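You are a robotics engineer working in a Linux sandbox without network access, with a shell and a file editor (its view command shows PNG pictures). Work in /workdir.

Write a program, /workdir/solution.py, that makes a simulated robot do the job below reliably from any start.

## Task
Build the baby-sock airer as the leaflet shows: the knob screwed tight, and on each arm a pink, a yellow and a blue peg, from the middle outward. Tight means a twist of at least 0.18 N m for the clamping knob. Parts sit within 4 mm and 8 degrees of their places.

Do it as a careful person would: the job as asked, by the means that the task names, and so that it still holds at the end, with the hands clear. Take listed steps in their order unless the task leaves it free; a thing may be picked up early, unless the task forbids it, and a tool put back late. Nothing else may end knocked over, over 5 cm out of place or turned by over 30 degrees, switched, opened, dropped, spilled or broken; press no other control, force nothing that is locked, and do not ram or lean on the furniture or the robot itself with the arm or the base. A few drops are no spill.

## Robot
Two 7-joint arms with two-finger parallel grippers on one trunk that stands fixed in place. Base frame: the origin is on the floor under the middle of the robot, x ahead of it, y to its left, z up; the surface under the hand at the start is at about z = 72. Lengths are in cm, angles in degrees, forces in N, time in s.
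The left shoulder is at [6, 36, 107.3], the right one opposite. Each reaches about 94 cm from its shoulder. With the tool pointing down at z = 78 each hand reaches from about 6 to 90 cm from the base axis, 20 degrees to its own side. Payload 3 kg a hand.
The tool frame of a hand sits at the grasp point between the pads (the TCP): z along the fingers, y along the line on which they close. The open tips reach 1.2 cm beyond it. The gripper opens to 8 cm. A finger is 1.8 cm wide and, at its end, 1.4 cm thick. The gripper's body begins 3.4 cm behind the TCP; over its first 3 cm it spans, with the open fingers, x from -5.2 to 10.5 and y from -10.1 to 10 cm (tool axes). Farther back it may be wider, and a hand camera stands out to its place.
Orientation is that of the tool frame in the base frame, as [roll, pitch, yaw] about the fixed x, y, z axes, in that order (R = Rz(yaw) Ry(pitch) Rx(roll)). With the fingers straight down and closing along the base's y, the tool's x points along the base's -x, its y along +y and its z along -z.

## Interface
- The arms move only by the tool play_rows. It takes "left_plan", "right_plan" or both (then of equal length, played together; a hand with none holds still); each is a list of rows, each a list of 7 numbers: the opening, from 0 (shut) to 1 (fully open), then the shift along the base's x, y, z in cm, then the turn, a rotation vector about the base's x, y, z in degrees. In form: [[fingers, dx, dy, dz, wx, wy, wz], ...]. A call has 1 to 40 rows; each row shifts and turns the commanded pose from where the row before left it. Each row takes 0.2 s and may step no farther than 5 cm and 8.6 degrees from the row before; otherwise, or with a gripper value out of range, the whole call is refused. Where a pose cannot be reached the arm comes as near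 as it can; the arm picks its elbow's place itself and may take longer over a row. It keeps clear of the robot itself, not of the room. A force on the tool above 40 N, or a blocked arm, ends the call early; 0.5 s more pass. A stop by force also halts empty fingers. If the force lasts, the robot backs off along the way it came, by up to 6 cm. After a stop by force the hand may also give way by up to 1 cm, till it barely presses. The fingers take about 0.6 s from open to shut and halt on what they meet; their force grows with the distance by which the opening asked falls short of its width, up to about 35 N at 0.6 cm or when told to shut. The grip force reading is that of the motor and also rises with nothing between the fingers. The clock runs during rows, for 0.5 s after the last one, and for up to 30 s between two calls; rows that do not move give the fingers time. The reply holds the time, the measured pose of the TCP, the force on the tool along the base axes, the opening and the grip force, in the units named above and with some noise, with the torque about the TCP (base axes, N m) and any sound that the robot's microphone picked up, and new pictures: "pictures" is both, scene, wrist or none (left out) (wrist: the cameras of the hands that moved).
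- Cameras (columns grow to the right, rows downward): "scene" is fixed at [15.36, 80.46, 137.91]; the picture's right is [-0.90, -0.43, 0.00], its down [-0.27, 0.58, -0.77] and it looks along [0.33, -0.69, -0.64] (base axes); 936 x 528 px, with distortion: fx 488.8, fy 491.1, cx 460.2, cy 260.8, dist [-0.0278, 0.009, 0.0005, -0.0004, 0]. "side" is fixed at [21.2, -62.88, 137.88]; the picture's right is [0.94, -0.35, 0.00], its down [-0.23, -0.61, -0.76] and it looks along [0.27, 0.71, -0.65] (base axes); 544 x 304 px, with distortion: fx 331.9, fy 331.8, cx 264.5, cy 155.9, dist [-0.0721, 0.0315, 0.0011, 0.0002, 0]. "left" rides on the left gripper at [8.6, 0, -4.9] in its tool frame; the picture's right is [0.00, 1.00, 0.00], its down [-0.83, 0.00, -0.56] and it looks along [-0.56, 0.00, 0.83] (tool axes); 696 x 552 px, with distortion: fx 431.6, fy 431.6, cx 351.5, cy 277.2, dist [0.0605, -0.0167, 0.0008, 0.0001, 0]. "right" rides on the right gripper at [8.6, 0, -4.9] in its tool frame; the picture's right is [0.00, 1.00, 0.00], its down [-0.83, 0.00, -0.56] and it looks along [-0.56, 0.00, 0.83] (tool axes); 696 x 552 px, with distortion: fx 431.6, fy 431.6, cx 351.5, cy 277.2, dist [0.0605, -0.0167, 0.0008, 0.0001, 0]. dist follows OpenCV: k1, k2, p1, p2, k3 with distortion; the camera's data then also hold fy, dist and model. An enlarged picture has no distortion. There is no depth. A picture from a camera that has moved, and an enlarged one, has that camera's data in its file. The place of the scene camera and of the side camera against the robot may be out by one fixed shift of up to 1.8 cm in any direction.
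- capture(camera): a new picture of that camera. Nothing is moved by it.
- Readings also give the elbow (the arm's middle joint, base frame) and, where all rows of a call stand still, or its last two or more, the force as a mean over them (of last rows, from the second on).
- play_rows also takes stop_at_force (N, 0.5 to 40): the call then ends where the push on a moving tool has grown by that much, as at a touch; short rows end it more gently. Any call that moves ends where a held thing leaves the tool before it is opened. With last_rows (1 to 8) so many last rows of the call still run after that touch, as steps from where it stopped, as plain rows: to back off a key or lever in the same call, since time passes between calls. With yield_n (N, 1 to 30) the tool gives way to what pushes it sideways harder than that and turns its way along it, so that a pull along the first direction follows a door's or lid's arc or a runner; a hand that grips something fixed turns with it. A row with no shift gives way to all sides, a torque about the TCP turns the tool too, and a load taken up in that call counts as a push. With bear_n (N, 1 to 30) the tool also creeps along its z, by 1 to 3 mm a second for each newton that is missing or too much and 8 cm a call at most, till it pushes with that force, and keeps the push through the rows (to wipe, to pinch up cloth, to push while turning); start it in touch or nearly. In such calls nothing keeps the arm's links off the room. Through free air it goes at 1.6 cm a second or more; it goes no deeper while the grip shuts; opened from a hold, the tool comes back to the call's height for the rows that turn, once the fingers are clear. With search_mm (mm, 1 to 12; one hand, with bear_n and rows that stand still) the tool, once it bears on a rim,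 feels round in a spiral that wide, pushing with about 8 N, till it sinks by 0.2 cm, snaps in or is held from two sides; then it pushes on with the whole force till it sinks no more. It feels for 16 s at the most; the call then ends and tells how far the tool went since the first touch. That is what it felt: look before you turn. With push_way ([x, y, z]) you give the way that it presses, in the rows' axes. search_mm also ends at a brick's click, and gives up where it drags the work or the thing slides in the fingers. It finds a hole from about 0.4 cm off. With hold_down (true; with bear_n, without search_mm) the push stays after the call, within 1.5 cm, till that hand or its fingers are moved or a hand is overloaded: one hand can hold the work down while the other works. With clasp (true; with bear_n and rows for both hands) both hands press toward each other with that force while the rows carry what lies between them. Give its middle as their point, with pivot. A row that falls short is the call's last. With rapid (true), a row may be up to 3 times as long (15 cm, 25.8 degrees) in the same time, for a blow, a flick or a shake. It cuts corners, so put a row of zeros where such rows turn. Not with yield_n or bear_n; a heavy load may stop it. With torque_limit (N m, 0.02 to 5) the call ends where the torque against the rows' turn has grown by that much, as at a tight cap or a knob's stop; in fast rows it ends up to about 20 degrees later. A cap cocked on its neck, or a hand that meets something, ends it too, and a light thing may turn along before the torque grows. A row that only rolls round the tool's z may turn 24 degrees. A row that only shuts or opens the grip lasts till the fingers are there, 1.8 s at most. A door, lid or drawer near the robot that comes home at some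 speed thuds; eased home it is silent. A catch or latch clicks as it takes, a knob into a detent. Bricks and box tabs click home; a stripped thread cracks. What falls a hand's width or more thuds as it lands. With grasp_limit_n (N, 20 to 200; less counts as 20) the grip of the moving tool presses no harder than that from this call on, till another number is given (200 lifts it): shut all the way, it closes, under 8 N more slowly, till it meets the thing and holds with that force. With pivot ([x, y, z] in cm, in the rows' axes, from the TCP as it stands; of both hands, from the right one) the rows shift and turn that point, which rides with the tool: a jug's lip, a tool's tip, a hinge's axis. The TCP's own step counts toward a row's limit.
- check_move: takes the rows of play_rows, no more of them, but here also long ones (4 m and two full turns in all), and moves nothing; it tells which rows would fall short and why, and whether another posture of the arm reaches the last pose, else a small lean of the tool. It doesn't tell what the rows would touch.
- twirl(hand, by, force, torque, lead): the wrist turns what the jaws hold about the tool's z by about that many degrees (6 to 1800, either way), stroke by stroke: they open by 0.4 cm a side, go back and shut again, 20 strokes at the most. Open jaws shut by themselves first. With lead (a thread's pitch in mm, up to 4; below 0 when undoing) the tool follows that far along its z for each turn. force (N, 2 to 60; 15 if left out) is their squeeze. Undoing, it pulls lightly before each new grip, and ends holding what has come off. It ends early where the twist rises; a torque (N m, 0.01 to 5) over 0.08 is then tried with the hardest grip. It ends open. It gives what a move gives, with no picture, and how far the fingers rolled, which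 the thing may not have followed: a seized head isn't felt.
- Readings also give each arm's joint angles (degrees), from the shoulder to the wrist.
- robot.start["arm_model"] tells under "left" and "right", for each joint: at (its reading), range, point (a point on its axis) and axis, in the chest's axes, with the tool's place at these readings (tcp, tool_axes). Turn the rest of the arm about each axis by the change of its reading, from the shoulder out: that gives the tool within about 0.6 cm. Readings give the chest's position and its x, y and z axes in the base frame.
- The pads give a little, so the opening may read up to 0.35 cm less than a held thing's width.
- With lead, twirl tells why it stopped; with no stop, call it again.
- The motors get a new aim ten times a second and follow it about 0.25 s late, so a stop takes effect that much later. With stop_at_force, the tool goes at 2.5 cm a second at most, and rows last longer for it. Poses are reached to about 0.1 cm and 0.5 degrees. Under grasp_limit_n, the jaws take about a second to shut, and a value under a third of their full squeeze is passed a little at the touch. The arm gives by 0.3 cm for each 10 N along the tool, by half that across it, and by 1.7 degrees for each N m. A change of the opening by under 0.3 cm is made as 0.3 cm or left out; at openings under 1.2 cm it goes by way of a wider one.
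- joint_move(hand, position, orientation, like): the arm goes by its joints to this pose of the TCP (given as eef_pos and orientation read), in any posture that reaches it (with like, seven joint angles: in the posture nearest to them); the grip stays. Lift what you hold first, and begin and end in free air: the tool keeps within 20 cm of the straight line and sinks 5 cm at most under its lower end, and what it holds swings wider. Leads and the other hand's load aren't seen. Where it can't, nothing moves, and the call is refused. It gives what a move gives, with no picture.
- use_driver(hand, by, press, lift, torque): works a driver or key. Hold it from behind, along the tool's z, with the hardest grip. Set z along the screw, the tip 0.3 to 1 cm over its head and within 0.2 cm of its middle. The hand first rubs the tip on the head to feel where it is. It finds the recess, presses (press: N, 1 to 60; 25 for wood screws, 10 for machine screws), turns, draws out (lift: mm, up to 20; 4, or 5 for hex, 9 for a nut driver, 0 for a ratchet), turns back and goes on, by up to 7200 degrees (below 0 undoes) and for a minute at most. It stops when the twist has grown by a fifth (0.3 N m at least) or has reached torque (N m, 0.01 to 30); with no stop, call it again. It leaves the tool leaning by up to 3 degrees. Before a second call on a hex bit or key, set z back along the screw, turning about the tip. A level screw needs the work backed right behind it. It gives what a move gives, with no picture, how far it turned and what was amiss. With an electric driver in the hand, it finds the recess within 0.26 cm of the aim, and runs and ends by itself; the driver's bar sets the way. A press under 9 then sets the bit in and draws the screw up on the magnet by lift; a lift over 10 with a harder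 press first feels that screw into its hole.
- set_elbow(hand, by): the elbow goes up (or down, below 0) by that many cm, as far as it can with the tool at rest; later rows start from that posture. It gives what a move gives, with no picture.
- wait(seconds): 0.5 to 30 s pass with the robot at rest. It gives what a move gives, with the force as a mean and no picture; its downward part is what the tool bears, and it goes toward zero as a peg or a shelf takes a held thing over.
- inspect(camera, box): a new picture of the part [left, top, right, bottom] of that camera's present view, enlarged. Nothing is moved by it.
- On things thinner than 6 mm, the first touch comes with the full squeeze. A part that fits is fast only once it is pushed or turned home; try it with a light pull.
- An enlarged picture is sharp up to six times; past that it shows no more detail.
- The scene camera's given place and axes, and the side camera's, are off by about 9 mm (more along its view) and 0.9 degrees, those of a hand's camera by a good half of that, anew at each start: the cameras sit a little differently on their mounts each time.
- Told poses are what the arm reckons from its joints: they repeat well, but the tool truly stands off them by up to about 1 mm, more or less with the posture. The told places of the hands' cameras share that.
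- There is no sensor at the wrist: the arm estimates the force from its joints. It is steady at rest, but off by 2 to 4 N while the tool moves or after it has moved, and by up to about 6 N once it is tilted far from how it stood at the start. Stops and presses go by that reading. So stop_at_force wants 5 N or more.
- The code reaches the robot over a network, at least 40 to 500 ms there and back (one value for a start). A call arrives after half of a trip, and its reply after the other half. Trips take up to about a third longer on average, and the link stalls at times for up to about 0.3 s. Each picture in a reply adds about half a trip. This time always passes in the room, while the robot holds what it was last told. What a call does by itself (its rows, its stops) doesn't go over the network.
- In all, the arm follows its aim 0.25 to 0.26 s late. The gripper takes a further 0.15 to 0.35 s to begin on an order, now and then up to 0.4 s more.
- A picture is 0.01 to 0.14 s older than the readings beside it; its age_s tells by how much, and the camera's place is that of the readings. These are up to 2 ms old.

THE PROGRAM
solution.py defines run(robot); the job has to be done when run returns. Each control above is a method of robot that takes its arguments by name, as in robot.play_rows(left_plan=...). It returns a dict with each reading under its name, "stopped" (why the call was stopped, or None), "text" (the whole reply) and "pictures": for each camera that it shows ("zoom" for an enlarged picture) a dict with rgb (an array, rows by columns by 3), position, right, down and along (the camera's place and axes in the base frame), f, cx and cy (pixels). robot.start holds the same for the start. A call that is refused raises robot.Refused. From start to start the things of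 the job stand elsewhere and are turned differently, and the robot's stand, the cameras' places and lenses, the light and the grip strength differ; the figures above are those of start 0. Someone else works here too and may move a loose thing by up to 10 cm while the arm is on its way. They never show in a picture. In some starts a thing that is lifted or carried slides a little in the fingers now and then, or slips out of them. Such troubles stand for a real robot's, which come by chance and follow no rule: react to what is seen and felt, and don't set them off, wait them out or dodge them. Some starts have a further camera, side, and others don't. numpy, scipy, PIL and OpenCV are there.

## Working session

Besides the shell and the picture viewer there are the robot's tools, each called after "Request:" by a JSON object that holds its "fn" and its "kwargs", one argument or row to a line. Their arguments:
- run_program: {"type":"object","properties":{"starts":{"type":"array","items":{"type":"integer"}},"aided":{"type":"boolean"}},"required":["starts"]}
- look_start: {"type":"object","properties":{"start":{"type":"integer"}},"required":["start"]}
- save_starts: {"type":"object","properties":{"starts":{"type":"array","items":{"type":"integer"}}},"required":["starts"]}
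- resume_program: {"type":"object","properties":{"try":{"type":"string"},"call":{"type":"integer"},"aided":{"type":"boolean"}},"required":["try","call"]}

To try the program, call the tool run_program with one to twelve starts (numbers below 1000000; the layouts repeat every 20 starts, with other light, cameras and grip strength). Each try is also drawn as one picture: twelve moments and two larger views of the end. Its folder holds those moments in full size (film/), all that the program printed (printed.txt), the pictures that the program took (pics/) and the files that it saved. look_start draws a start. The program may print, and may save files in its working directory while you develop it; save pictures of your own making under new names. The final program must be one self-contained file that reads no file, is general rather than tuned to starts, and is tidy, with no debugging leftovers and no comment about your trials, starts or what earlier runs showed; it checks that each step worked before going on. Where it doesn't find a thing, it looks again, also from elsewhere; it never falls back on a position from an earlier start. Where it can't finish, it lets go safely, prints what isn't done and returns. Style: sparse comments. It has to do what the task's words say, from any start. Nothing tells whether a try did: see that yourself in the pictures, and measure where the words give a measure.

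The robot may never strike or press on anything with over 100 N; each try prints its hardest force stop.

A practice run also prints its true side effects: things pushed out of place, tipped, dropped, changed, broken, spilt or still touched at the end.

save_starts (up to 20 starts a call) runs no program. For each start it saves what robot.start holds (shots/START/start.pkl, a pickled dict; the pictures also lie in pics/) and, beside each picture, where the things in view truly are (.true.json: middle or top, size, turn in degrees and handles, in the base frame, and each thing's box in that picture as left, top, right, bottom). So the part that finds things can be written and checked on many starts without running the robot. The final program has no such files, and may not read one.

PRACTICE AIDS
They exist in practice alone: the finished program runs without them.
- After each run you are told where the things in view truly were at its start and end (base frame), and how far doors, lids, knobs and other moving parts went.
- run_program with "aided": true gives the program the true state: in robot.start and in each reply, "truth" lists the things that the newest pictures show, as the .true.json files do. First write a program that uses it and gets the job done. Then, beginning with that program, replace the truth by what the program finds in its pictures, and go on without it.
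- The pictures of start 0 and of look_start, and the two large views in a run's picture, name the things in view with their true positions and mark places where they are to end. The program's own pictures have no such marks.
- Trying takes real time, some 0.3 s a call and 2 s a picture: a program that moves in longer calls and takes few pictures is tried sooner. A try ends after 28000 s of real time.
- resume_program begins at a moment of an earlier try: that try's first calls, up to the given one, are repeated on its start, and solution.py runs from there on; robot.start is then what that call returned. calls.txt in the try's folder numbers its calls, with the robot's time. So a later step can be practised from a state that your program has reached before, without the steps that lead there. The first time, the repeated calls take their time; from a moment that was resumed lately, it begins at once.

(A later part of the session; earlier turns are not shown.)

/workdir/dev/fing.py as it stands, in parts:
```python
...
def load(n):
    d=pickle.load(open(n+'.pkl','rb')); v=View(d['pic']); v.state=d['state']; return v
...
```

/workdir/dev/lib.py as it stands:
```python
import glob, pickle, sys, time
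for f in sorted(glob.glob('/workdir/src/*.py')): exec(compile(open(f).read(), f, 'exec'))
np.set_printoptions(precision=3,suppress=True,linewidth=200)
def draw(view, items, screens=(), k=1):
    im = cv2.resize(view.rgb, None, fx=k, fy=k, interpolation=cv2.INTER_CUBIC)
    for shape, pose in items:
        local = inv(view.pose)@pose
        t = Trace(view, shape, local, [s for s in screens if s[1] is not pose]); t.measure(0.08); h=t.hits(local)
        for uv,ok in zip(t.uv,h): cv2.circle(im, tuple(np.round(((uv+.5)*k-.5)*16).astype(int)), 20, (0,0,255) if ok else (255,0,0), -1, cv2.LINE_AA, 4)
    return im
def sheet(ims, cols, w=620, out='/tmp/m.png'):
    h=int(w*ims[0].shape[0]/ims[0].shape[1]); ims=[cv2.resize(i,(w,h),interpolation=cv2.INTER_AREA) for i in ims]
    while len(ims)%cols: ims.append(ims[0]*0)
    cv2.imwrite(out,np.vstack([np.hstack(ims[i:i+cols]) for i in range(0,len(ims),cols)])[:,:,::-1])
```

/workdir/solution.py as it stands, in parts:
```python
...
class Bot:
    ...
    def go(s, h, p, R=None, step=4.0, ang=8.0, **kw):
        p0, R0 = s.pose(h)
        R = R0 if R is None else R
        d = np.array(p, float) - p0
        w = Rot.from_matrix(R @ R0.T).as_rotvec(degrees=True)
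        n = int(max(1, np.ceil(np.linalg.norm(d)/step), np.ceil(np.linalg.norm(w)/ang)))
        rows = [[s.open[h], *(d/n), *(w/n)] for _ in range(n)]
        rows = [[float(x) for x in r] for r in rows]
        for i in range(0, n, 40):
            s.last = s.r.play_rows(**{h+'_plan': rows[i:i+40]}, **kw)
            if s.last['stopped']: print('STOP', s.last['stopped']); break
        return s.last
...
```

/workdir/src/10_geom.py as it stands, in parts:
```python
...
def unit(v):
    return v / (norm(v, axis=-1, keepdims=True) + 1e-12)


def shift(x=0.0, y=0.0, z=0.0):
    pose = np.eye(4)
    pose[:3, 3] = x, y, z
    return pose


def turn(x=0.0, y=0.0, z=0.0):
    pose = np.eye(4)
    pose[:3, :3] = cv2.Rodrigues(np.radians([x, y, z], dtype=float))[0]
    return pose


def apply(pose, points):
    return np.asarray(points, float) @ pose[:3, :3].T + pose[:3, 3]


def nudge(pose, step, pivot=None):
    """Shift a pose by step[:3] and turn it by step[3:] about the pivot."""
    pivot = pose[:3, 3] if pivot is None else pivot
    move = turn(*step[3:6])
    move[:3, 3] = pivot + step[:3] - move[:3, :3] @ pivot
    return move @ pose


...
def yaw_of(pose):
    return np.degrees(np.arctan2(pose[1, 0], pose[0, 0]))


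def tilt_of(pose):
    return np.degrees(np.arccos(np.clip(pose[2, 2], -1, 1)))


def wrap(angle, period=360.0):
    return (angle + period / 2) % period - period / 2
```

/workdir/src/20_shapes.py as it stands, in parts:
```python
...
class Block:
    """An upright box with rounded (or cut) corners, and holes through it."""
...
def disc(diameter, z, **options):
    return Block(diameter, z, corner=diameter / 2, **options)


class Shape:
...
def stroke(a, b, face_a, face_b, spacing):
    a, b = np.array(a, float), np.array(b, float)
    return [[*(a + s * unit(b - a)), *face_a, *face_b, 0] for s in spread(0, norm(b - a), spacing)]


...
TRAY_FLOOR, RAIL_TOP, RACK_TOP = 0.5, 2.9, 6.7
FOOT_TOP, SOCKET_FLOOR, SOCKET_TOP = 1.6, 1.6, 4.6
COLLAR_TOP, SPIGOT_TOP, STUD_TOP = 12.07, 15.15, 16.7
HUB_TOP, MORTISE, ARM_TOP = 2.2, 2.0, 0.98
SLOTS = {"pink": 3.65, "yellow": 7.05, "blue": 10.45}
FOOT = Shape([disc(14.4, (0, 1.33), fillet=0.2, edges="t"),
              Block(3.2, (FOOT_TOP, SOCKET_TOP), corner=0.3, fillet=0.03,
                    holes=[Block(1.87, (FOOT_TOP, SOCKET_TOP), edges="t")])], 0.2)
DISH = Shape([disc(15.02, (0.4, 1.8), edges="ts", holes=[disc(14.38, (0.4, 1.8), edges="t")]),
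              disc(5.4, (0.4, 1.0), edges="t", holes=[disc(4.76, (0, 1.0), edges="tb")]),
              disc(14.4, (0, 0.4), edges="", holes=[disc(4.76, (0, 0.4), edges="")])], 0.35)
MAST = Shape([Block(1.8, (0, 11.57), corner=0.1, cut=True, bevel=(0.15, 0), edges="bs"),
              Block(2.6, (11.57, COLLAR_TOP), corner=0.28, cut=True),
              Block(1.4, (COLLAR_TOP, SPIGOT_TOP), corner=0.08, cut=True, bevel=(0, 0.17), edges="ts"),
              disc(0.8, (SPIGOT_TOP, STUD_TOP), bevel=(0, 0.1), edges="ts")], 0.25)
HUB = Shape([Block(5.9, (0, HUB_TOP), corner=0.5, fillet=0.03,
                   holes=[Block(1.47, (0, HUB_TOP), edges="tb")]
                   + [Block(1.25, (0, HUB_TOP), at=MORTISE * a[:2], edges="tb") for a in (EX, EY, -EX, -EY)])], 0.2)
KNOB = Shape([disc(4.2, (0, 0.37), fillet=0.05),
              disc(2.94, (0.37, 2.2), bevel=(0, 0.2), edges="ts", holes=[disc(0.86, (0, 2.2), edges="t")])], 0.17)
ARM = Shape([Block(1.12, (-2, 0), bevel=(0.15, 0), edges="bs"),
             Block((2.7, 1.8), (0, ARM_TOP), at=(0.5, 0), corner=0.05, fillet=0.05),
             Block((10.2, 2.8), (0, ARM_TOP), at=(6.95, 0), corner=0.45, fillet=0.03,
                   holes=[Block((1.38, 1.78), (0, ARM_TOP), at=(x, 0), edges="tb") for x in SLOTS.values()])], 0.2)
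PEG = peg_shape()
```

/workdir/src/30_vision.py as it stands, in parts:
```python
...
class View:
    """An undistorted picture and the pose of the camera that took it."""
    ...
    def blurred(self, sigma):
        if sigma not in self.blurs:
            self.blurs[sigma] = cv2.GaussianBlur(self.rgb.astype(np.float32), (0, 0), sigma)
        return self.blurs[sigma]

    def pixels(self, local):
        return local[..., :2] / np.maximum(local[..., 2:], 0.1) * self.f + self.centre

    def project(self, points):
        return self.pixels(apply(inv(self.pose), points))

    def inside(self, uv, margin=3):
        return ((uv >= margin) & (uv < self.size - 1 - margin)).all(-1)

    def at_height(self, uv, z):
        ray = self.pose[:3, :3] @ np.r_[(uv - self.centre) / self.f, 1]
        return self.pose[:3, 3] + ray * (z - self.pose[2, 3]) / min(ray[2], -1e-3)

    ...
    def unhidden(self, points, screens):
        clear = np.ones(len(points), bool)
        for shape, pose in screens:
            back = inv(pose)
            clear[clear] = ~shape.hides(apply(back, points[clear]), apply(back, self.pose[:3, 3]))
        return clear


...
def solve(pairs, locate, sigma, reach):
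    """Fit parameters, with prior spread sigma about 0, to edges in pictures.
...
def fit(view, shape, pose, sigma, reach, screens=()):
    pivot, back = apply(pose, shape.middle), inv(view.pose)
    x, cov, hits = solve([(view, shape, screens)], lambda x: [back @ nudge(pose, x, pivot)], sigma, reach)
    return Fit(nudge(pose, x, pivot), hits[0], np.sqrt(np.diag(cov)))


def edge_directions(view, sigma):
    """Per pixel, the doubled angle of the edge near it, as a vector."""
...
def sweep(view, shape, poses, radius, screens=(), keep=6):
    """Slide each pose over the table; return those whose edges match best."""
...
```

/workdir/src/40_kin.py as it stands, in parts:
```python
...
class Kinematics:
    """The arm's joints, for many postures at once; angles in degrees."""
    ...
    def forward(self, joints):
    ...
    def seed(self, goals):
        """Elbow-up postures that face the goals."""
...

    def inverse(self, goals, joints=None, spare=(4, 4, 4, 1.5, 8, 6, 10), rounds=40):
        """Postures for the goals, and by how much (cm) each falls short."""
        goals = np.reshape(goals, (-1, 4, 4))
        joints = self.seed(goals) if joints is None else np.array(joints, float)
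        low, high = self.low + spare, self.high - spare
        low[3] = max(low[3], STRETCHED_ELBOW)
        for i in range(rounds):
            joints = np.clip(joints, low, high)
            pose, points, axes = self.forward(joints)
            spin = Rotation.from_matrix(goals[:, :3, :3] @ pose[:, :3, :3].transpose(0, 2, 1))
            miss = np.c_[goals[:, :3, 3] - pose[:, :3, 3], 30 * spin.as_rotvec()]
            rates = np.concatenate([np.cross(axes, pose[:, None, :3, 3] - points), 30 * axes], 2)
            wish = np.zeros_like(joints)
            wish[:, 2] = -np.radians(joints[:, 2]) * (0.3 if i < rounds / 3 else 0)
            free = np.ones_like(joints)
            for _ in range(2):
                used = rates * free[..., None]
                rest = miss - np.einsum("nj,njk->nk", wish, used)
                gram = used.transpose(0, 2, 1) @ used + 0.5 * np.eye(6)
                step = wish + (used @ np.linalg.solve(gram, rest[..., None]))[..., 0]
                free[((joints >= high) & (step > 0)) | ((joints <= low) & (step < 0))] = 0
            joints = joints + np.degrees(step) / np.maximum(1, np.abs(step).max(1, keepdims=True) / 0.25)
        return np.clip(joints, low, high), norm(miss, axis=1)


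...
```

```bash
cd /workdir; python3 - <<'EOF'
import re
s=open('/workdir/src/40_kin.py').read()
i=s.index("    def inverse(")
s=s[:i]+'''    def inverse(self, goals):
        """Elbow-up postures for the goals, and how awkward each is (inf: no way)."""
        goals = np.reshape(goals, (-1, 4, 4))
        joints = self.seed(goals)
        for i in range(28):
            pose, points, axes = self.forward(joints)
            spin = Rotation.from_matrix(goals[:, :3, :3] @ pose[:, :3, :3].transpose(0, 2, 1))
            miss = np.c_[goals[:, :3, 3] - pose[:, :3, 3], 30 * spin.as_rotvec()]
            rates = np.concatenate([np.cross(axes, pose[:, None, :3, 3] - points), 30 * axes], 2)
            wish = np.zeros_like(joints)
            wish[:, 2] = -np.radians(joints[:, 2]) * (0.6 if i < 20 else 0)
            rest = miss - np.einsum("nj,njk->nk", wish, rates)
            gram = rates.transpose(0, 2, 1) @ rates + 0.5 * np.eye(6)
            step = wish + (rates @ np.linalg.solve(gram, rest[..., None]))[..., 0]
            joints = joints + np.degrees(step) / np.maximum(1, np.abs(step).max(1, keepdims=True) / 0.3)
            joints[:, 3] = np.clip(joints[:, 3], 32, 200)
        room = np.minimum(joints - self.low, self.high - joints) - (5, 5, 5, -8, 10, 8, 12)
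        cost = np.maximum(0, 1 - room / 20).sum(1)
        cost += np.maximum(0, joints[:, 3] - 169) * 0.8 + np.maximum(0, 70 - joints[:, 3]) * 0.12
        cost[(room.min(1) < 0) | (joints[:, 3] < 44) | (norm(miss, axis=1) > 0.1)] = np.inf
        return joints, cost

'''
open('/workdir/src/40_kin.py','w').write(s)
s=open('/workdir/src/20_shapes.py').read()
s=s.replace("disc(15.02, (0.4, 1.8), edges=\"ts\", holes=[disc(14.38, (0.4, 1.8), edges=\"t\")])","disc(15.03, (0.33, 1.77), edges=\"ts\", holes=[disc(14.41, (0.33, 1.77), edges=\"t\")])")
s=s.replace("disc(5.4, (0.4, 1.0), edges=\"t\", holes=[disc(4.76, (0, 1.0), edges=\"tb\")])","disc(5.4, (0.33, 0.97), edges=\"t\", holes=[disc(4.79, (0, 0.97), edges=\"tb\")])")
s=s.replace("disc(14.4, (0, 0.4), edges=\"\", holes=[disc(4.76, (0, 0.4), edges=\"\")])","disc(14.4, (0, 0.33), edges=\"\", holes=[disc(4.79, (0, 0.33), edges=\"\")])")
s=s.replace("Block(1.87,","Block(1.88,").replace("Block(1.47,","Block(1.48,").replace("Block(1.25,","Block(1.26,")
s=s.replace("disc(4.2, (0, 0.37)","disc(4.2, (0, 0.34)").replace("disc(2.94, (0.37, 2.2)","disc(2.94, (0.34, 2.18)").replace("disc(0.86, (0, 2.2)","disc(0.87, (0, 2.18)")
s+='''RACK = Shape([Block((9.0, 24.6), (RACK_TOP - 0.8, RACK_TOP), edges="t")]
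             + [Block((9.0, 0.6), (0, RACK_TOP - 0.8), at=(0, y), edges="") for y in (-12, 12)]
             + [Block((0.6, 23), (0, RAIL_TOP - 0.03), at=(x, 0), edges="") for x in (10.9, 20.5)], 0.4)
FINGER = Shape([Block((2.0, 1.65), (-0.7, 1.15), at=(0, 0.72), edges=""),
                Block((2.4, 2.0), (-4.0, -0.6), at=(0, 1.8), edges="")], 1)


def finger_marks():
    """The crisp lines of the finger that stands on the tool's +y side."""
    lines = [((0.905, 0.95, 0.8), (0.915, 0.95, -0.5), EX, EY),
             ((0.91, 1.435, 0.7), (0.91, 1.445, -0.5), EX, EY),
             ((0.75, 0.81, -0.616), (-0.72, 0.81, -0.616), -EZ, EY),
             ((-0.83, 0.72, -0.59), (-0.83, 0.08, -0.577), -EZ, -EX),
             ((0.83, 0.1, 0.997), (0.843, 1.33, 1.015), EX, EZ)]
    return [Shape([Block(0.1, (0, 0.1), edges="")], 1,
                  [row for line in lines for row in stroke(*(np.array(line) * [1, side, 1]), 0.07)])
            for side in (1, -1)]


FINGER_MARKS = finger_marks()

'''
open('/workdir/src/20_shapes.py','w').write(s)
s=open('/workdir/src/30_vision.py').read()
s+='''
# Colours as (log red/green, log blue/green), less those of the table's wood.
PALETTE = {"wood": (0, 0), "neutral": (-0.21, 0.41), "green": (-0.48, 0.32),
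           "pink": (0.2, 0.5), "yellow": (-0.05, -0.43), "blue": (-0.6, 0.68)}


def tones(view):
    level = np.log(view.blurred(1.4) + 6)
    return np.dstack([level[..., 0] - level[..., 1], level[..., 2] - level[..., 1], level[..., 1]])


def wood_tone(view):
    tone = tones(view).reshape(-1, 3)
    wooden = (tone[:, 0] > 0.03) & (tone[:, 0] - tone[:, 1] > 0.45)
    return np.median(tone[wooden] if wooden.any() else tone, axis=0), wooden.mean()


def colour_mask(view, colour, wood):
    own, share = wood_tone(view)
    tone = tones(view) - (own if share > 0.25 else wood)
    nearest = np.argmin([norm(tone[..., :2] - c, axis=2) for c in PALETTE.values()], axis=0)
    mask = nearest == list(PALETTE).index(colour if colour in PALETTE else "neutral")
    return mask & (tone[..., 2] > 0.15) if colour == "white" else mask

'''
open('/workdir/src/30_vision.py','w').write(s)
EOF
cat > src/50_hand.py <<'EOF'

# ------------------------------------------------------------------- hands

DOWN = np.diag([-1.0, 1.0, -1.0, 1.0])
CAMERA = shift(8.58, 0.0, -4.875) @ turn(y=-34.22) @ turn(z=90)
ROW_SHIFT, ROW_TURN = 4.8, 8.3


class Setback(Exception):
    """A step did not work and has to be tried again."""


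def shell(x, y, z, spacing):
    axes = [np.linspace(a, b, int((b - a) / spacing) + 2) for a, b in (x, y, z)]
    points = np.array(list(itertools.product(*axes)))
    return points[((points == points.min(0)) | (points == points.max(0))).any(1)]


FINGER_POINTS = np.vstack([shell((-0.9, 0.9), (0, 1.45), (-0.6, 1.2), 0.5),
                           shell((-1.0, 1.0), (1.2, 2.1), (-1.5, -1.2), 0.8),
                           shell((-1.1, 1.1), (1.3, 2.65), (-3.4, -1.8), 0.8)])
BODY_POINTS = np.vstack([shell((-3.0, 3.0), (-10.1, 10.1), (-11, -3.4), 1.4),
                         shell((-5.2, -3.0), (-1.8, 1.8), (-8, -3.4), 1.4),
                         shell((3.0, 7.0), (-1, 1), (-9, -6.0), 1.4),
                         shell((6.8, 10.5), (-2.3, 2.3), (-7.5, -3.4), 1.4),
                         shell((-7, 7), (-7, 7), (-27, -12), 3.0)])


def rows_between(start, goal, yaw=0.0, pace=ROW_SHIFT):
    """Poses, a row apart, that also turn by yaw about the vertical on the way."""
    unturned = nudge(goal, np.r_[0, 0, 0, 0, 0, -yaw])
    step = gap(start, unturned)
    count = int(max(norm(step[:3]) / pace, norm(step[3:] + yaw * EZ) / ROW_TURN) * 1.01) + 1
    return [nudge(nudge(start, step * s), np.r_[0, 0, 0, 0, 0, yaw * s])
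            for s in np.arange(1, count + 1) / count]


class Hand:
    def __init__(self, robot, name):
        self.robot, self.name = robot, name
        self.side = 1 if name == "left" else -1
        self.arm = Kinematics(robot.start["arm_model"][name], shift(*robot.start["chest position"]))
        self.mount, self.wood = np.eye(4), None
        self.other = self.holds = None
        self.read(robot.start)
        self.aim, self.opening = self.pose, min(self.width, 8.0)

    def read(self, reply):
        def reading(key):
            return np.array(reply[f"{self.name}_{key}"], float)

        self.pose = shift(*reading("eef_pos"))
        self.pose[:3, :3] = Rotation.from_euler("xyz", reading("orientation"), degrees=True).as_matrix()
        self.joints, self.force = reading("joint angles"), reading("ft_force")
        self.torque, self.width = reading("torque"), float(reading("gripper_width"))

    def call(self, control, **arguments):
        try:
            reply = getattr(self.robot, control)(**arguments)
        except self.robot.Refused as refusal:
            raise Setback(f"the robot refused a move ({refusal})") from refusal
        for hand in (self, self.other):
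            hand.read(reply)
            lag = gap(hand.pose, hand.aim)
            if norm(lag[:3]) > 0.3 or norm(lag[3:]) > 1.2 or (reply["stopped"] and hand is self):
                hand.aim = hand.pose
        dev_call(self, control, arguments, reply)  #DEV
        return reply

    def plan(self, poses):
        rows = []
        for pose in poses:
            rows.append([self.opening / 8, *map(float, gap(self.aim, pose))])
            self.aim = pose
        return {f"{self.name}_plan": rows}

    def follow(self, poses, **options):
        """Play the poses as rows; returns why that was stopped, or None."""
        for first in range(0, len(poses), 40):
            stopped = self.call("play_rows", **self.plan(poses[first:first + 40]), **options)["stopped"]
            if stopped:
                return stopped
        return None

    def route(self, goal, start=None):
        """A straight way to the goal that turns the way the wrist can."""
        start = self.aim if start is None else start
        joints = self.arm.inverse(goal)[0][0]
        poses = self.arm.forward(np.linspace(self.joints, joints, 9))[0]
        poses[0], poses[-1] = start, goal
        yaw = sum(gap(a, b)[5] for a, b in zip(poses, poses[1:]))
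        return rows_between(start, goal, yaw if abs(yaw) > 90 else 0.0)

    def grip(self, opening):
        self.opening = float(np.clip(opening, 0, 8))
        self.follow([self.aim])

    def fingers(self, pose=None):
        pose = self.pose if pose is None else pose
        return [(FINGER, pose @ turn(z=a) @ shift(y=self.width / 2)) for a in (0, 180)]

    def look(self, points=None):
        """A picture from this hand, enlarged to frame the points."""
        lens = self.robot.start["pictures"][self.name]
        size = np.array(lens["rgb"].shape[1::-1])
        share = 1.0
        if points is not None:
            local = apply(inv(self.pose @ CAMERA @ self.mount), points)
            uv = local[:, :2] / np.maximum(local[:, 2:], 1) * lens["f"] + (lens["cx"], lens["cy"])
            low, high = np.clip(uv.min(0) - 30, 0, size), np.clip(uv.max(0) + 30, 0, size)
            share = max(0.3, *((high - low) / size))
        if share < 0.85:
            corner = np.clip((low + high - size * share) / 2, 0, size * (1 - share))
            box = [int(v) for v in (*corner, *(corner + size * share))]
            picture = self.robot.inspect(camera=self.name, box=box)["pictures"]["zoom"]
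        else:
            picture = self.robot.capture(camera=self.name)["pictures"][self.name]
        view = View(picture, self.mount)
        self.pose = view.told @ inv(CAMERA)
        view.hand, view.width, view.fingers = self, self.width, self.fingers()
        dev_look(self, view, picture)  #DEV
        return view

    def viewpoint(self, target, distance, yaw=0.0, lean=30.0):
        """The tool pose from which the camera faces the target."""
        camera = turn(z=yaw) @ turn(y=lean) @ DOWN @ CAMERA
        camera[:3, 3] = target - distance * unit(camera[:3, 2] - 0.1 * camera[:3, 1])
        return camera @ inv(CAMERA)

EOF
cat > src/60_parts.py <<'EOF'

# ------------------------------------------------------------------- parts

class Kind:
    """What is known of a sort of part.

    sites: where the fingers can take it, as (point, width, how far beyond the
    TCP the point lies, [(bearing of the closing line, cost)]).
    heights: how high it stands over the table while it is upright.
    """

    def __init__(self, name, shape, colour, period, heights, sites=()):
        self.name, self.shape, self.colour = name, shape, colour
        self.period, self.heights, self.sites = period, heights, sites

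    def yaws(self):
        size = (self.shape.high - self.shape.low)[:2].max()
        return np.arange(0, self.period, min(15, 80 / size)) if self.period else [0.0]

    def grasps(self, leans):
        for point, width, depth, bearings in self.sites:
            for (bearing, cost), flip, lean in itertools.product(bearings, (0, 180), leans):
                pose = shift(*point) @ turn(z=bearing + flip) @ turn(y=lean) @ DOWN @ shift(z=-depth)
                yield pose, width, cost


class Part:
    """A thing on the table; its pose is kept relative to what carries it."""

    def __init__(self, kind, pose):
        self.kind, self.shape, self.name = kind, kind.shape, kind.name
        self.carrier, self.local = None, pose
        self.seated = self.lost = False

    @property
    def pose(self):
        return self.carrier.pose @ self.local if self.carrier else self.local

    @pose.setter
    def pose(self, pose):
        self.local = inv(self.carrier.pose) @ pose if self.carrier else pose

    @property
    def middle(self):
        return apply(self.pose, self.shape.middle)

    def attach(self, carrier):
        pose = self.pose
        self.carrier = carrier
        self.pose = pose


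ANY_WAY = [(b, 0) for b in range(0, 180, 30)]
SQUARE = [(0, 0), (90, 0)]
PEG_SITES = [((0, 0, 0.72), 2.2, 0.8, [(0, 0), (30, 1), (-30, 1), (50, 2), (-50, 2)])]
KINDS = {kind.name: kind for kind in [
    Kind("foot", FOOT, "green", 90, (0,)),
    Kind("dish", DISH, "white", 0, (TRAY_FLOOR,), [((0, 0, 0.75), 5.4, 0.97, ANY_WAY)]),
    Kind("hub", HUB, "green", 90, (TRAY_FLOOR,), [((0, 0, 1.5), 5.9, 0.55, SQUARE)]),
    Kind("knob", KNOB, "green", 0, (TRAY_FLOOR,), [((0, 0, 1.35), 3.0, 0.55, ANY_WAY)]),
    Kind("arm", ARM, "white", 360, (RAIL_TOP,), [((5.35, 0, 0.55), 2.8, 0.5, [(0, 0)])]),
    *[Kind(f"{colour} peg", PEG, colour, 0, (RACK_TOP,), PEG_SITES) for colour in SLOTS],
    Kind("mast", MAST, "metal", 90, (TRAY_FLOOR,), [((0, 0, 13.75), 1.4, 0.3, SQUARE)]),
]}
NEEDED = {name: 4 if kind.shape in (ARM, PEG) else 1 for name, kind in KINDS.items()}

EOF
cat > src/70_world.py <<'EOF'

# ------------------------------------------------------------- the table top

class Table:
    """Where everything is, and what the pictures say about it."""

    def __init__(self):
        self.height = 72.0
        self.parts = []
        self.rack = None

    def named(self, name):
        return [part for part in self.parts if part.name == name]

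    def solids(self, without=()):
        found = [(p.shape, p.pose) for p in self.parts if p not in without and not p.lost]
        return found if self.rack is None else found + [(RACK, self.rack)]

    def screens(self, view, shape, pose, without=()):
        """What may stand between the camera and this shape."""
        middle, eye = apply(pose, shape.middle), view.pose[:3, 3]
        reach = norm(shape.high - shape.low) / 2
        sight = np.linspace(middle, eye, 20)
        near = []
        for other, where in self.solids(without):
            local = apply(inv(where), sight)
            if norm(local - np.clip(local, other.low, other.high), axis=1).min() < reach + 1:
                near.append((other, where))
        return view.fingers + near

    def clearance(self, points, without=()):
        least = points[:, 2].min() - self.height
        for shape, pose in self.solids(without):
            local = apply(inv(pose), points)
            local = local[((local > shape.low - 3) & (local < shape.high + 3)).all(1)]
            if len(local):
                least = min(least, shape.distance(local).min())
        return least

    def refit(self, view, part, sigma, reach, pose=None):
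        pose = part.pose if pose is None else pose
        result = fit(view, part.shape, pose, sigma, reach, self.screens(view, part.shape, pose, [part]))
        dev_fit(view, part.name, part.shape, pose, result, self.screens(view, part.shape, pose, [part]))  #DEV
        return result

    def colour_share(self, view, kind, pose, screens, mask=None):
        if kind.colour not in PALETTE:
            return 1.0
        mask = colour_mask(view, kind.colour, view.hand.wood) if mask is None else mask
        inner = np.array(list(itertools.product(*np.linspace(kind.shape.low, kind.shape.high, 15).T)))
        inner = apply(pose, inner[kind.shape.distance(inner) < -0.2])
        uv = view.project(inner)
        uv = uv[view.inside(uv) & view.unhidden(inner, screens)].round().astype(int)
        return mask[uv[:, 1], uv[:, 0]].mean() if len(uv) else 0.0

    def anchors(self, view, kind, height, mask):
        """Groups of table points near which a part of this kind may lie."""
        size = np.sort(kind.shape.high - kind.shape.low)
        scale = view.f / (view.pose[2, 3] - height)
        mask = cv2.morphologyEx(np.uint8(mask), cv2.MORPH_OPEN, np.ones((3, 3), np.uint8))
        for outline in cv2.findContours(mask, cv2.RETR_EXTERNAL, cv2.CHAIN_APPROX_SIMPLE)[0]:
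            if cv2.contourArea(outline) < 0.05 * size[0] * size[1] * scale ** 2:
                continue
            flat = np.float32([view.at_height(uv, height)[:2] for uv in cv2.convexHull(outline)[:, 0]])
            centre, sides, _ = cv2.minAreaRect(flat)
            if max(sides) < 0.45 * (size[1] if kind.shape is PEG else size[2]) and kind.shape is not MAST:
                continue
            points = [centre]
            if max(sides) > size[2] + 4 or kind.shape is MAST:
                grid = itertools.product(*(np.arange(max(a, -90), min(b, 90) + 2, 4.0)
                                           for a, b in zip(flat.min(0), flat.max(0))))
                points = [p for p in grid if cv2.pointPolygonTest(flat, tuple(map(float, p)), True) > -1]
            points = [p for p in points if 22 < p[0] < 76 and abs(p[1]) < 80]
            if points and (len(points) < 40 or kind.shape is MAST):
                yield points

    def detect(self, view, kind):
        """Upright parts of this kind in the view that are not yet known."""
        shape, found = kind.shape, []
        mask = colour_mask(view, kind.colour, view.hand.wood)
        for level in kind.heights:
            z = self.height + level
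            lid = [(RACK_LID, shift(50, 0, z))] if shape is PEG else []
            seen_at = z + {PEG: 1.0, MAST: 0.0}.get(shape, shape.middle[2])
            for points in self.anchors(view, kind, seen_at, mask):
                points = [p for p in points if not self.taken(kind, np.r_[p, z + shape.middle[2]])]
                poses = [shift(*p, z) @ turn(z=yaw) @ shift(*-shape.middle[:2])
                         for p in points for yaw in kind.yaws()]
                fits = []
                for pose in sweep(view, shape, poses, 0.9 if shape is PEG else 2.3, view.fingers + lid, 3):
                    screens = lid + view.fingers if lid else self.screens(view, shape, pose)
                    result = fit(view, shape, pose, (0.5, 0.5, 0.2, 0.7, 0.7, 5 if kind.period else 0.01), 0.5, screens)
                    if result.share > 0.6 and result.count > ENOUGH[shape] * len(shape.points):
                        if self.colour_share(view, kind, result.pose, screens, mask) > 0.6:
                            fits.append(result)
                            dev_fit(view, "detect " + kind.name, shape, pose, result, screens)  #DEV
                found += fits
        return sorted(found, key=lambda result: -result.share)

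    def taken(self, kind, middle):
        return any(norm(part.middle - middle) < (part.shape.high - part.shape.low)[:2].min() / 2 + 0.4
                   for part in self.parts if not part.lost)

    def take_stock(self, view, names=KINDS):
        for name in names:
            if len(self.named(name)) < NEEDED[name]:
                kind = KINDS[name]
                for result in self.detect(view, kind):
                    part = Part(kind, result.pose)
                    if len(self.named(name)) < NEEDED[name] and not self.taken(kind, part.middle):
                        self.parts.append(part)

    def missing(self):
        return [name for name, count in NEEDED.items() if len(self.named(name)) < count]

    def find_rack(self, view):
        """Fit the rack round the pegs; they hang square to it."""
        pegs = [p for p in self.parts if p.shape is PEG and not p.carrier and not p.lost]
        if len(pegs) < 6:
            return
        flat = np.float32([p.pose[:2, 3] for p in pegs])
        centre, sides, angle = cv2.minAreaRect(flat)
        pose = shift(*centre, self.height) @ turn(z=wrap(angle + 90 * (sides[0] > sides[1]), 180))
        screens = view.fingers + [(PEG, p.pose) for p in pegs]
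        for guess in sweep(view, RACK, [pose], 4.5, screens, 1):
            result = fit(view, RACK, guess, (0.5, 0.5, 0.2, 0.2, 0.2, 3), 0.5, screens)
            dev_fit(view, "rack", RACK, guess, result, screens)  #DEV
            if result.share > 0.6:
                self.rack = shift(*result.pose[:2, 3], self.height) @ turn(z=yaw_of(result.pose))
                for peg in pegs:
                    peg.pose = shift(*peg.pose[:3, 3]) @ turn(z=yaw_of(self.rack) + 90)


RACK_LID = Shape([Block(300, (-0.8, 0), edges="")], 1)
ENOUGH = {FOOT: 0.4, DISH: 0.4, HUB: 0.25, KNOB: 0.35, ARM: 0.2, PEG: 0.07, MAST: 0.15}

EOF
cat > src/80_build.py <<'EOF'

# ---------------------------------------------------------------- building

class Joint:
    """How a part goes onto its support.

    seats: its possible final poses on the support. marks: heights over the seat
    at which it enters something, the first being where it first may touch.
    tip: the point of the part that has to be aimed.
    """

    def __init__(self, support, seats, marks, tip=(0, 0, 0), sight=0.8):
        self.support, self.seats, self.marks = support, seats, marks
        self.tip, self.sight = np.array(tip, float), sight


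def turned(pose, count):
    return [pose @ turn(z=a) for a in np.arange(count) * 360 / count]


def level(pose):
    return shift(*pose[:3, 3]) @ turn(z=yaw_of(pose))


class Builder:
    def __init__(self, robot):
        self.hands = self.left, self.right = Hand(robot, "left"), Hand(robot, "right")
        self.left.other, self.right.other = self.right, self.left
        self.table = Table()

    # -- moving about

    def move_both(self, goals):
        routes = [hand.route(goal) for hand, goal in zip(self.hands, goals)]
        count = max(map(len, routes)) + 1
        for first in range(0, count, 40):
            plans = {}
            for hand, route in zip(self.hands, routes):
                plans.update(hand.plan((route + [route[-1]] * count)[first:min(first + 40, count)]))
            if self.left.call("play_rows", **plans)["stopped"]:
                raise Setback("a hand was stopped on its way")

    def room_for(self, pose, opening, without=(), touching=()):
        """The least spare room of the fingers and of the hand's body at this pose."""
        finger = FINGER_POINTS + EY * opening / 2
        fingers = apply(pose, np.vstack([finger, finger * [1, -1, 1]]))
        return min(self.table.clearance(fingers, [*without, *touching]),
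                   self.table.clearance(apply(pose, BODY_POINTS), without) - 0.4)

    def is_free(self, hand, poses, margin):
        held = [hand.holds] if hand.holds else []
        for pose in poses:
            if self.room_for(pose, max(hand.width, hand.opening), held) < margin:
                return False
            for part in held:
                if self.table.clearance(apply(pose @ part.local, part.shape.points[::3]), held) < margin:
                    return False
        return True

    def way_to(self, hand, goal, start):
        """Up, across and down, no higher than the things between demand."""
        base = max(start[2, 3], goal[2, 3])
        for z in np.arange(base, max(base, self.table.height + 42) + 1, 2.0):
            over_start, over_goal = shift(z=z - start[2, 3]) @ start, shift(z=z - goal[2, 3]) @ goal
            across = hand.route(over_goal, over_start)
            between = [nudge(a, gap(a, b) / 2) for a, b in zip([over_start] + across, across)]
            if self.is_free(hand, across + between, 2.0):
                break
        up = rows_between(start, over_start) if z > start[2, 3] + 0.01 else []
        down = rows_between(over_goal, goal, pace=3.0) if z > goal[2, 3] + 0.01 else []
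        return up + across + down

    def go(self, hand, goal, first=(), last=()):
        """Travel to the goal, after the poses first and before the poses last."""
        self.make_way(hand, goal)
        way = self.way_to(hand, goal, first[-1] if len(first) else hand.aim)
        way = [*first, *way, *last]
        before = way[-2] if len(way) > 1 else hand.aim
        way.insert(-1, nudge(before, gap(before, way[-1]) * 0.8))
        stopped = hand.follow(way)
        self.check_hold(hand)
        miss = gap(hand.pose, way[-1])
        if stopped or norm(miss[:3]) > 0.6 or norm(miss[3:]) > 2.5:
            raise Setback(f"the {hand.name} hand did not get there ({stopped or 'out of reach'})")

    def parking(self, hand):
        return shift(42, 50 * hand.side, self.table.height + 36) @ DOWN

    def make_way(self, hand, goal):
        other = hand.other
        if (goal[1, 3] - other.pose[1, 3]) * hand.side < 42 and other.pose[1, 3] * other.side < 49:
            other.follow(self.way_to(other, self.parking(other), other.aim))

    def check_hold(self, hand):
        part = hand.holds
        if part and abs(hand.width - part.width) > 0.6:
            part.attach(None)
            part.lost, hand.holds = True, None
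            raise Setback(f"the {part.name} left the fingers")

    # -- looking

    def calibrate(self, hand, views, parts):
        """Find how the camera sits on the hand, from its fingers and from parts seen in all views."""
        mount, table = hand.mount, self.table
        pairs = [(view, marks, ()) for view in views for marks in FINGER_MARKS]
        pairs += [(view, p.shape, table.screens(view, p.shape, p.pose, [p])) for view in views for p in parts]
        first = 7 + 7 * len(views)
        poses = [level(p.pose) for p in parts]
        for pose, part in zip(poses, parts):
            pose[2, 3] = table.height + part.kind.heights[0]

        def placed(x):
            return [shift(z=x[6]) @ nudge(pose, step) for pose, step in zip(poses, x[first:].reshape(-1, 6))]

        def locate(x):
            seat, errors = nudge(mount, x[:6]), x[7:first].reshape(-1, 7)
            local = [inv(CAMERA @ seat) @ shift(y=side * (view.width / 2 + error[6]))
                     for view, error in zip(views, errors) for side in (1, -1)]
            cameras = [inv(nudge(view.told @ seat, error)) for view, error in zip(views, errors)]
            return local + [camera @ pose for camera in cameras for pose in placed(x)]

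        sigma = [0.5, 0.5, 0.7, 0.4, 0.4, 0.4, 0.1] + ([0.04] * 6 + [0.01]) * len(views)
        sigma += [0.4, 0.4, 0.03, 0.1, 0.1, 1] * len(parts)
        x, _, hits = solve(pairs, locate, sigma, 0.8 if parts else 0.5)
        hand.mount = nudge(mount, x[:6])
        for view in views:
            view.pose = view.told @ hand.mount
        for part, pose in zip(parts, placed(x)):
            part.pose = pose
        log("calibrate", hand.name, gap(np.eye(4), hand.mount), x[6:7], np.array([h.mean() if len(h) else 0 for h in hits]))  #DEV
        return table.height + x[6]

    def find_fingers(self, hand, view):
        """A first guess at the camera's seat, from where the fingers show."""
        field = edge_directions(view, 3.0)
        steps = np.arange(-1.2, 1.21, 0.08)
        offsets = np.float32(list(itertools.product(steps, steps, np.arange(-2.1, 2.11, 0.15))))
        scores = np.zeros(len(offsets))
        for marks, side in zip(FINGER_MARKS, (1, -1)):
            local = inv(CAMERA) @ shift(y=side * view.width / 2)
            points = np.float32(apply(local, marks.points[::3]))
            along = view.pixels(points + 0.01 * marks.along[::3] @ local[:3, :3].T) - view.pixels(points)
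            ny, nx = unit(along).T * [[-1], [1]]
            values = cv2.remap(field, np.float32(view.pixels(points - offsets[:, None])), None, cv2.INTER_NEAREST)
            scores += values.reshape(len(offsets), -1) @ np.c_[nx * nx - ny * ny, 2 * nx * ny].ravel()
        hand.mount = shift(*offsets[scores.argmax()])
        self.calibrate(hand, [view], [])

    def survey(self):
        table = self.table
        views = {hand: [] for hand in self.hands}
        self.move_both([hand.viewpoint(np.array([48, y, table.height]), 53, lean=29)
                        for hand, y in zip(self.hands, (30, -20))])
        for hand in self.hands:
            view = hand.look()
            hand.wood = wood_tone(view)[0]
            self.find_fingers(hand, view)
            table.take_stock(view, [name for name in KINDS if name != "mast"])
            views[hand].append(view)
        marks = {self.left: table.named("dish") + table.named("hub"), self.right: table.named("arm")}
        for yaw, opening in ((65, 3.0), (-50, 7.0)):
            self.left.opening = self.right.opening = opening
            self.move_both([hand.viewpoint(np.mean([p.middle for p in marks[hand]], axis=0), distance, yaw, 10)
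                            for hand, distance in zip(self.hands, (41, 34))])
            for hand in self.hands:
                views[hand].append(hand.look())
        table.height = np.mean([self.calibrate(hand, views[hand], marks[hand] + table.named("foot"))
                                for hand in self.hands])
        table.parts = [p for p in table.parts if p.shape is not PEG]
        for view in views[self.right] + views[self.left][::-1]:
            table.take_stock(view, [name for name in KINDS if name != "mast" or view.hand is self.left])
        table.find_rack(views[self.right][0])
        for p in table.parts: log("part", p.name, p.middle, round(yaw_of(p.pose), 1), round(tilt_of(p.pose), 1))  #DEV
        if table.missing() or table.rack is None:
            raise Setback("not found: " + ", ".join(table.missing() or ["rack"]))

    # -- taking and placing

    def choose(self, parts, joint):
        """The easiest hand, part, grasp and seat for this joint."""
        options = []
        for hand in self.hands:
            ways = []
            for part in parts:
                leans = (0,) if part.shape in (KNOB, DISH) else (0, 12, -12, 22, -22)
                for (grasp, width, cost), seat in itertools.product(part.kind.grasps(leans), joint.seats):
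                    ends = part.pose @ grasp, joint.support.pose @ seat @ grasp
                    cost += sum(tilt_of(end @ DOWN) for end in ends) / 20
                    cost += 1.0 * (part.shape is ARM and grasp[0, 0] > 0)
                    ways.append((cost, part, grasp, width, seat, ends))
            goals = [shift(z=z) @ end for *_, ends in ways for end in ends for z in (0, 7)]
            joints, awkward = hand.arm.inverse(goals)
            wrist = joints[::2, 6].reshape(-1, 2)
            travel = (np.abs(wrist[:, 0] - hand.joints[6]) + np.abs(wrist[:, 1] - wrist[:, 0])) / 200
            idle = 1.5 * (hand is not self.busy)
            for way, extra in zip(ways, awkward.reshape(-1, 2, 2).max(2).sum(1) + travel + idle):
                options.append((way[0] + extra, hand, *way[1:]))
        options.sort(key=lambda option: option[0])
        for cost, hand, part, grasp, width, seat, ends in options:
            if not np.isfinite(cost):
                break
            for back in (0, 0.12, 0.25):
                lift = shift(z=back)
                if (self.room_for(lift @ ends[0], min(8, width + 1.3), touching=[part]) > 0.12
                        and self.room_for(lift @ ends[1], width + 0.8, [part]) > 0.12):
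                    log("choose", part.name, hand.name, round(cost, 2), "lean", round(tilt_of(ends[0] @ DOWN)), "yaw", round(yaw_of(grasp)), "back", back)  #DEV
                    return hand, part, inv(part.pose) @ lift @ ends[0], width, seat
        raise Setback(f"no hand can take the {parts[0].name} to its place")

    def take(self, hand, part, grasp, width):
        table = self.table
        hand.opening = min(8.0, width + 1.3)
        hover = shift(z=7 if part.shape in (DISH, MAST) else 4)
        for _ in range(3):
            self.go(hand, hover @ part.pose @ grasp)
            corners = part.shape.corners if part.shape is not PEG else np.maximum(part.shape.corners * 2, [-9, -9, 0])
            view = hand.look(apply(part.pose, corners))
            sigma = (0.3, 0.3, 0.03, 0.05, 0.05, 0.01) if part.shape is PEG else (0.3, 0.3, 0.1, 0.7, 0.7, 2 if part.kind.period else 0.01)
            result = table.refit(view, part, sigma, 0.5)
            if result.share < 0.55:
                part.lost = True
                raise Setback(f"the {part.name} is not where it was")
            moved = norm(apply(result.pose, part.shape.middle) - part.middle)
            part.pose = result.pose
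            if moved < 0.5:
                break
        goal = part.pose @ grasp
        near = shift(z=hover[2, 3] - 2) @ goal
        stopped = hand.follow(rows_between(hand.aim, near, pace=0.5) + rows_between(near, goal, pace=0.5), stop_at_force=8)
        miss = gap(hand.pose, goal)
        log("  grasp miss", miss)  #DEV
        if norm(miss[:3]) > 0.35:
            hand.follow(rows_between(hand.aim, hover @ goal, pace=2))
            raise Setback(f"the fingers did not get round the {part.name} ({stopped})")
        hand.grip(0)
        if abs(hand.width + 0.15 - width) > 0.35:
            hand.grip(width + 1.3)
            hand.follow(rows_between(hand.aim, hover @ goal, pace=2))
            part.lost = True
            raise Setback(f"the fingers missed the {part.name}")
        part.attach(hand)
        part.local = shift(y=-apply(part.local, part.kind.sites[0][0])[1]) @ part.local
        hand.holds, part.width = part, hand.width

    def sight(self, hand, joint, seat):
        """Measure the held part and its support in one picture."""
        part, support, table = hand.holds, joint.support, self.table
        target = apply(support.pose @ seat, joint.tip) + EZ * joint.marks[0]
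        view = hand.look(np.vstack([apply(part.pose, part.shape.corners), target + 3 * np.vstack([np.eye(3), -np.eye(3)])]))
        held = table.refit(view, part, (0.05, 0.05, 0.03, 1, 1, 1 if part.kind.period or part.shape is PEG else 0.01), 0.3)
        if held.share < 0.55:
            raise Setback(f"the {part.name} has moved in the fingers")
        part.pose = held.pose
        base = table.refit(view, support, (0.2, 0.2, 0.07, 0.5, 0.5, 1), 0.5)
        if base.share < 0.5:
            raise Setback(f"the {support.name} is not where it was")
        support.pose = base.pose

    def aim_at(self, hand, joint, seat, height):
        """The step of the tool that brings the part to this height over its seat."""
        goal = joint.support.pose @ seat @ shift(z=height)
        return gap(hand.pose, goal @ inv(hand.holds.local))

    def tip_error(self, hand, joint, seat):
        return apply(inv(joint.support.pose @ seat) @ hand.holds.pose, joint.tip) - joint.tip

    def lower(self, hand, joint, seat, end, force=5):
        """Lower the part along the joint's axis, slowly where it enters something."""
        height = self.tip_error(hand, joint, seat)[2]
        poses = []
        while height > end:
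            slow = [mark + 0.25 for mark in (*joint.marks, 0) if height > mark - 0.25]
            height = max(end, height - 0.5, min(height - 0.15, max(slow, default=height)))
            poses.append(nudge(hand.aim, self.aim_at(hand, joint, seat, height)))
        hand.follow(poses or [hand.aim], stop_at_force=force)
        self.check_hold(hand)
        log("  lower", self.tip_error(hand, joint, seat), hand.force)  #DEV
        return self.tip_error(hand, joint, seat)[2]

    def bring(self, hand, joint, seat):
        part = hand.holds
        draw = {PEG: 6.5, MAST: 3.0}.get(part.shape, 2.0)
        first = [shift(z=z) @ hand.aim for z in (0.3, *np.arange(1.0, draw + 1, 1.3))]
        over = joint.support.pose @ seat @ shift(z=joint.marks[0] + joint.sight) @ inv(part.local)
        self.go(hand, shift(z=1.5) @ over, first, [over])

    def line_up(self, hand, joint, seat):
        self.sight(hand, joint, seat)
        for height in (0.55, 0.42, 0.3):
            goal = nudge(hand.aim, self.aim_at(hand, joint, seat, joint.marks[0] + height))
            hand.follow(rows_between(hand.aim, goal, pace=1.5))
            self.check_hold(hand)
            log("  line up", self.tip_error(hand, joint, seat))  #DEV
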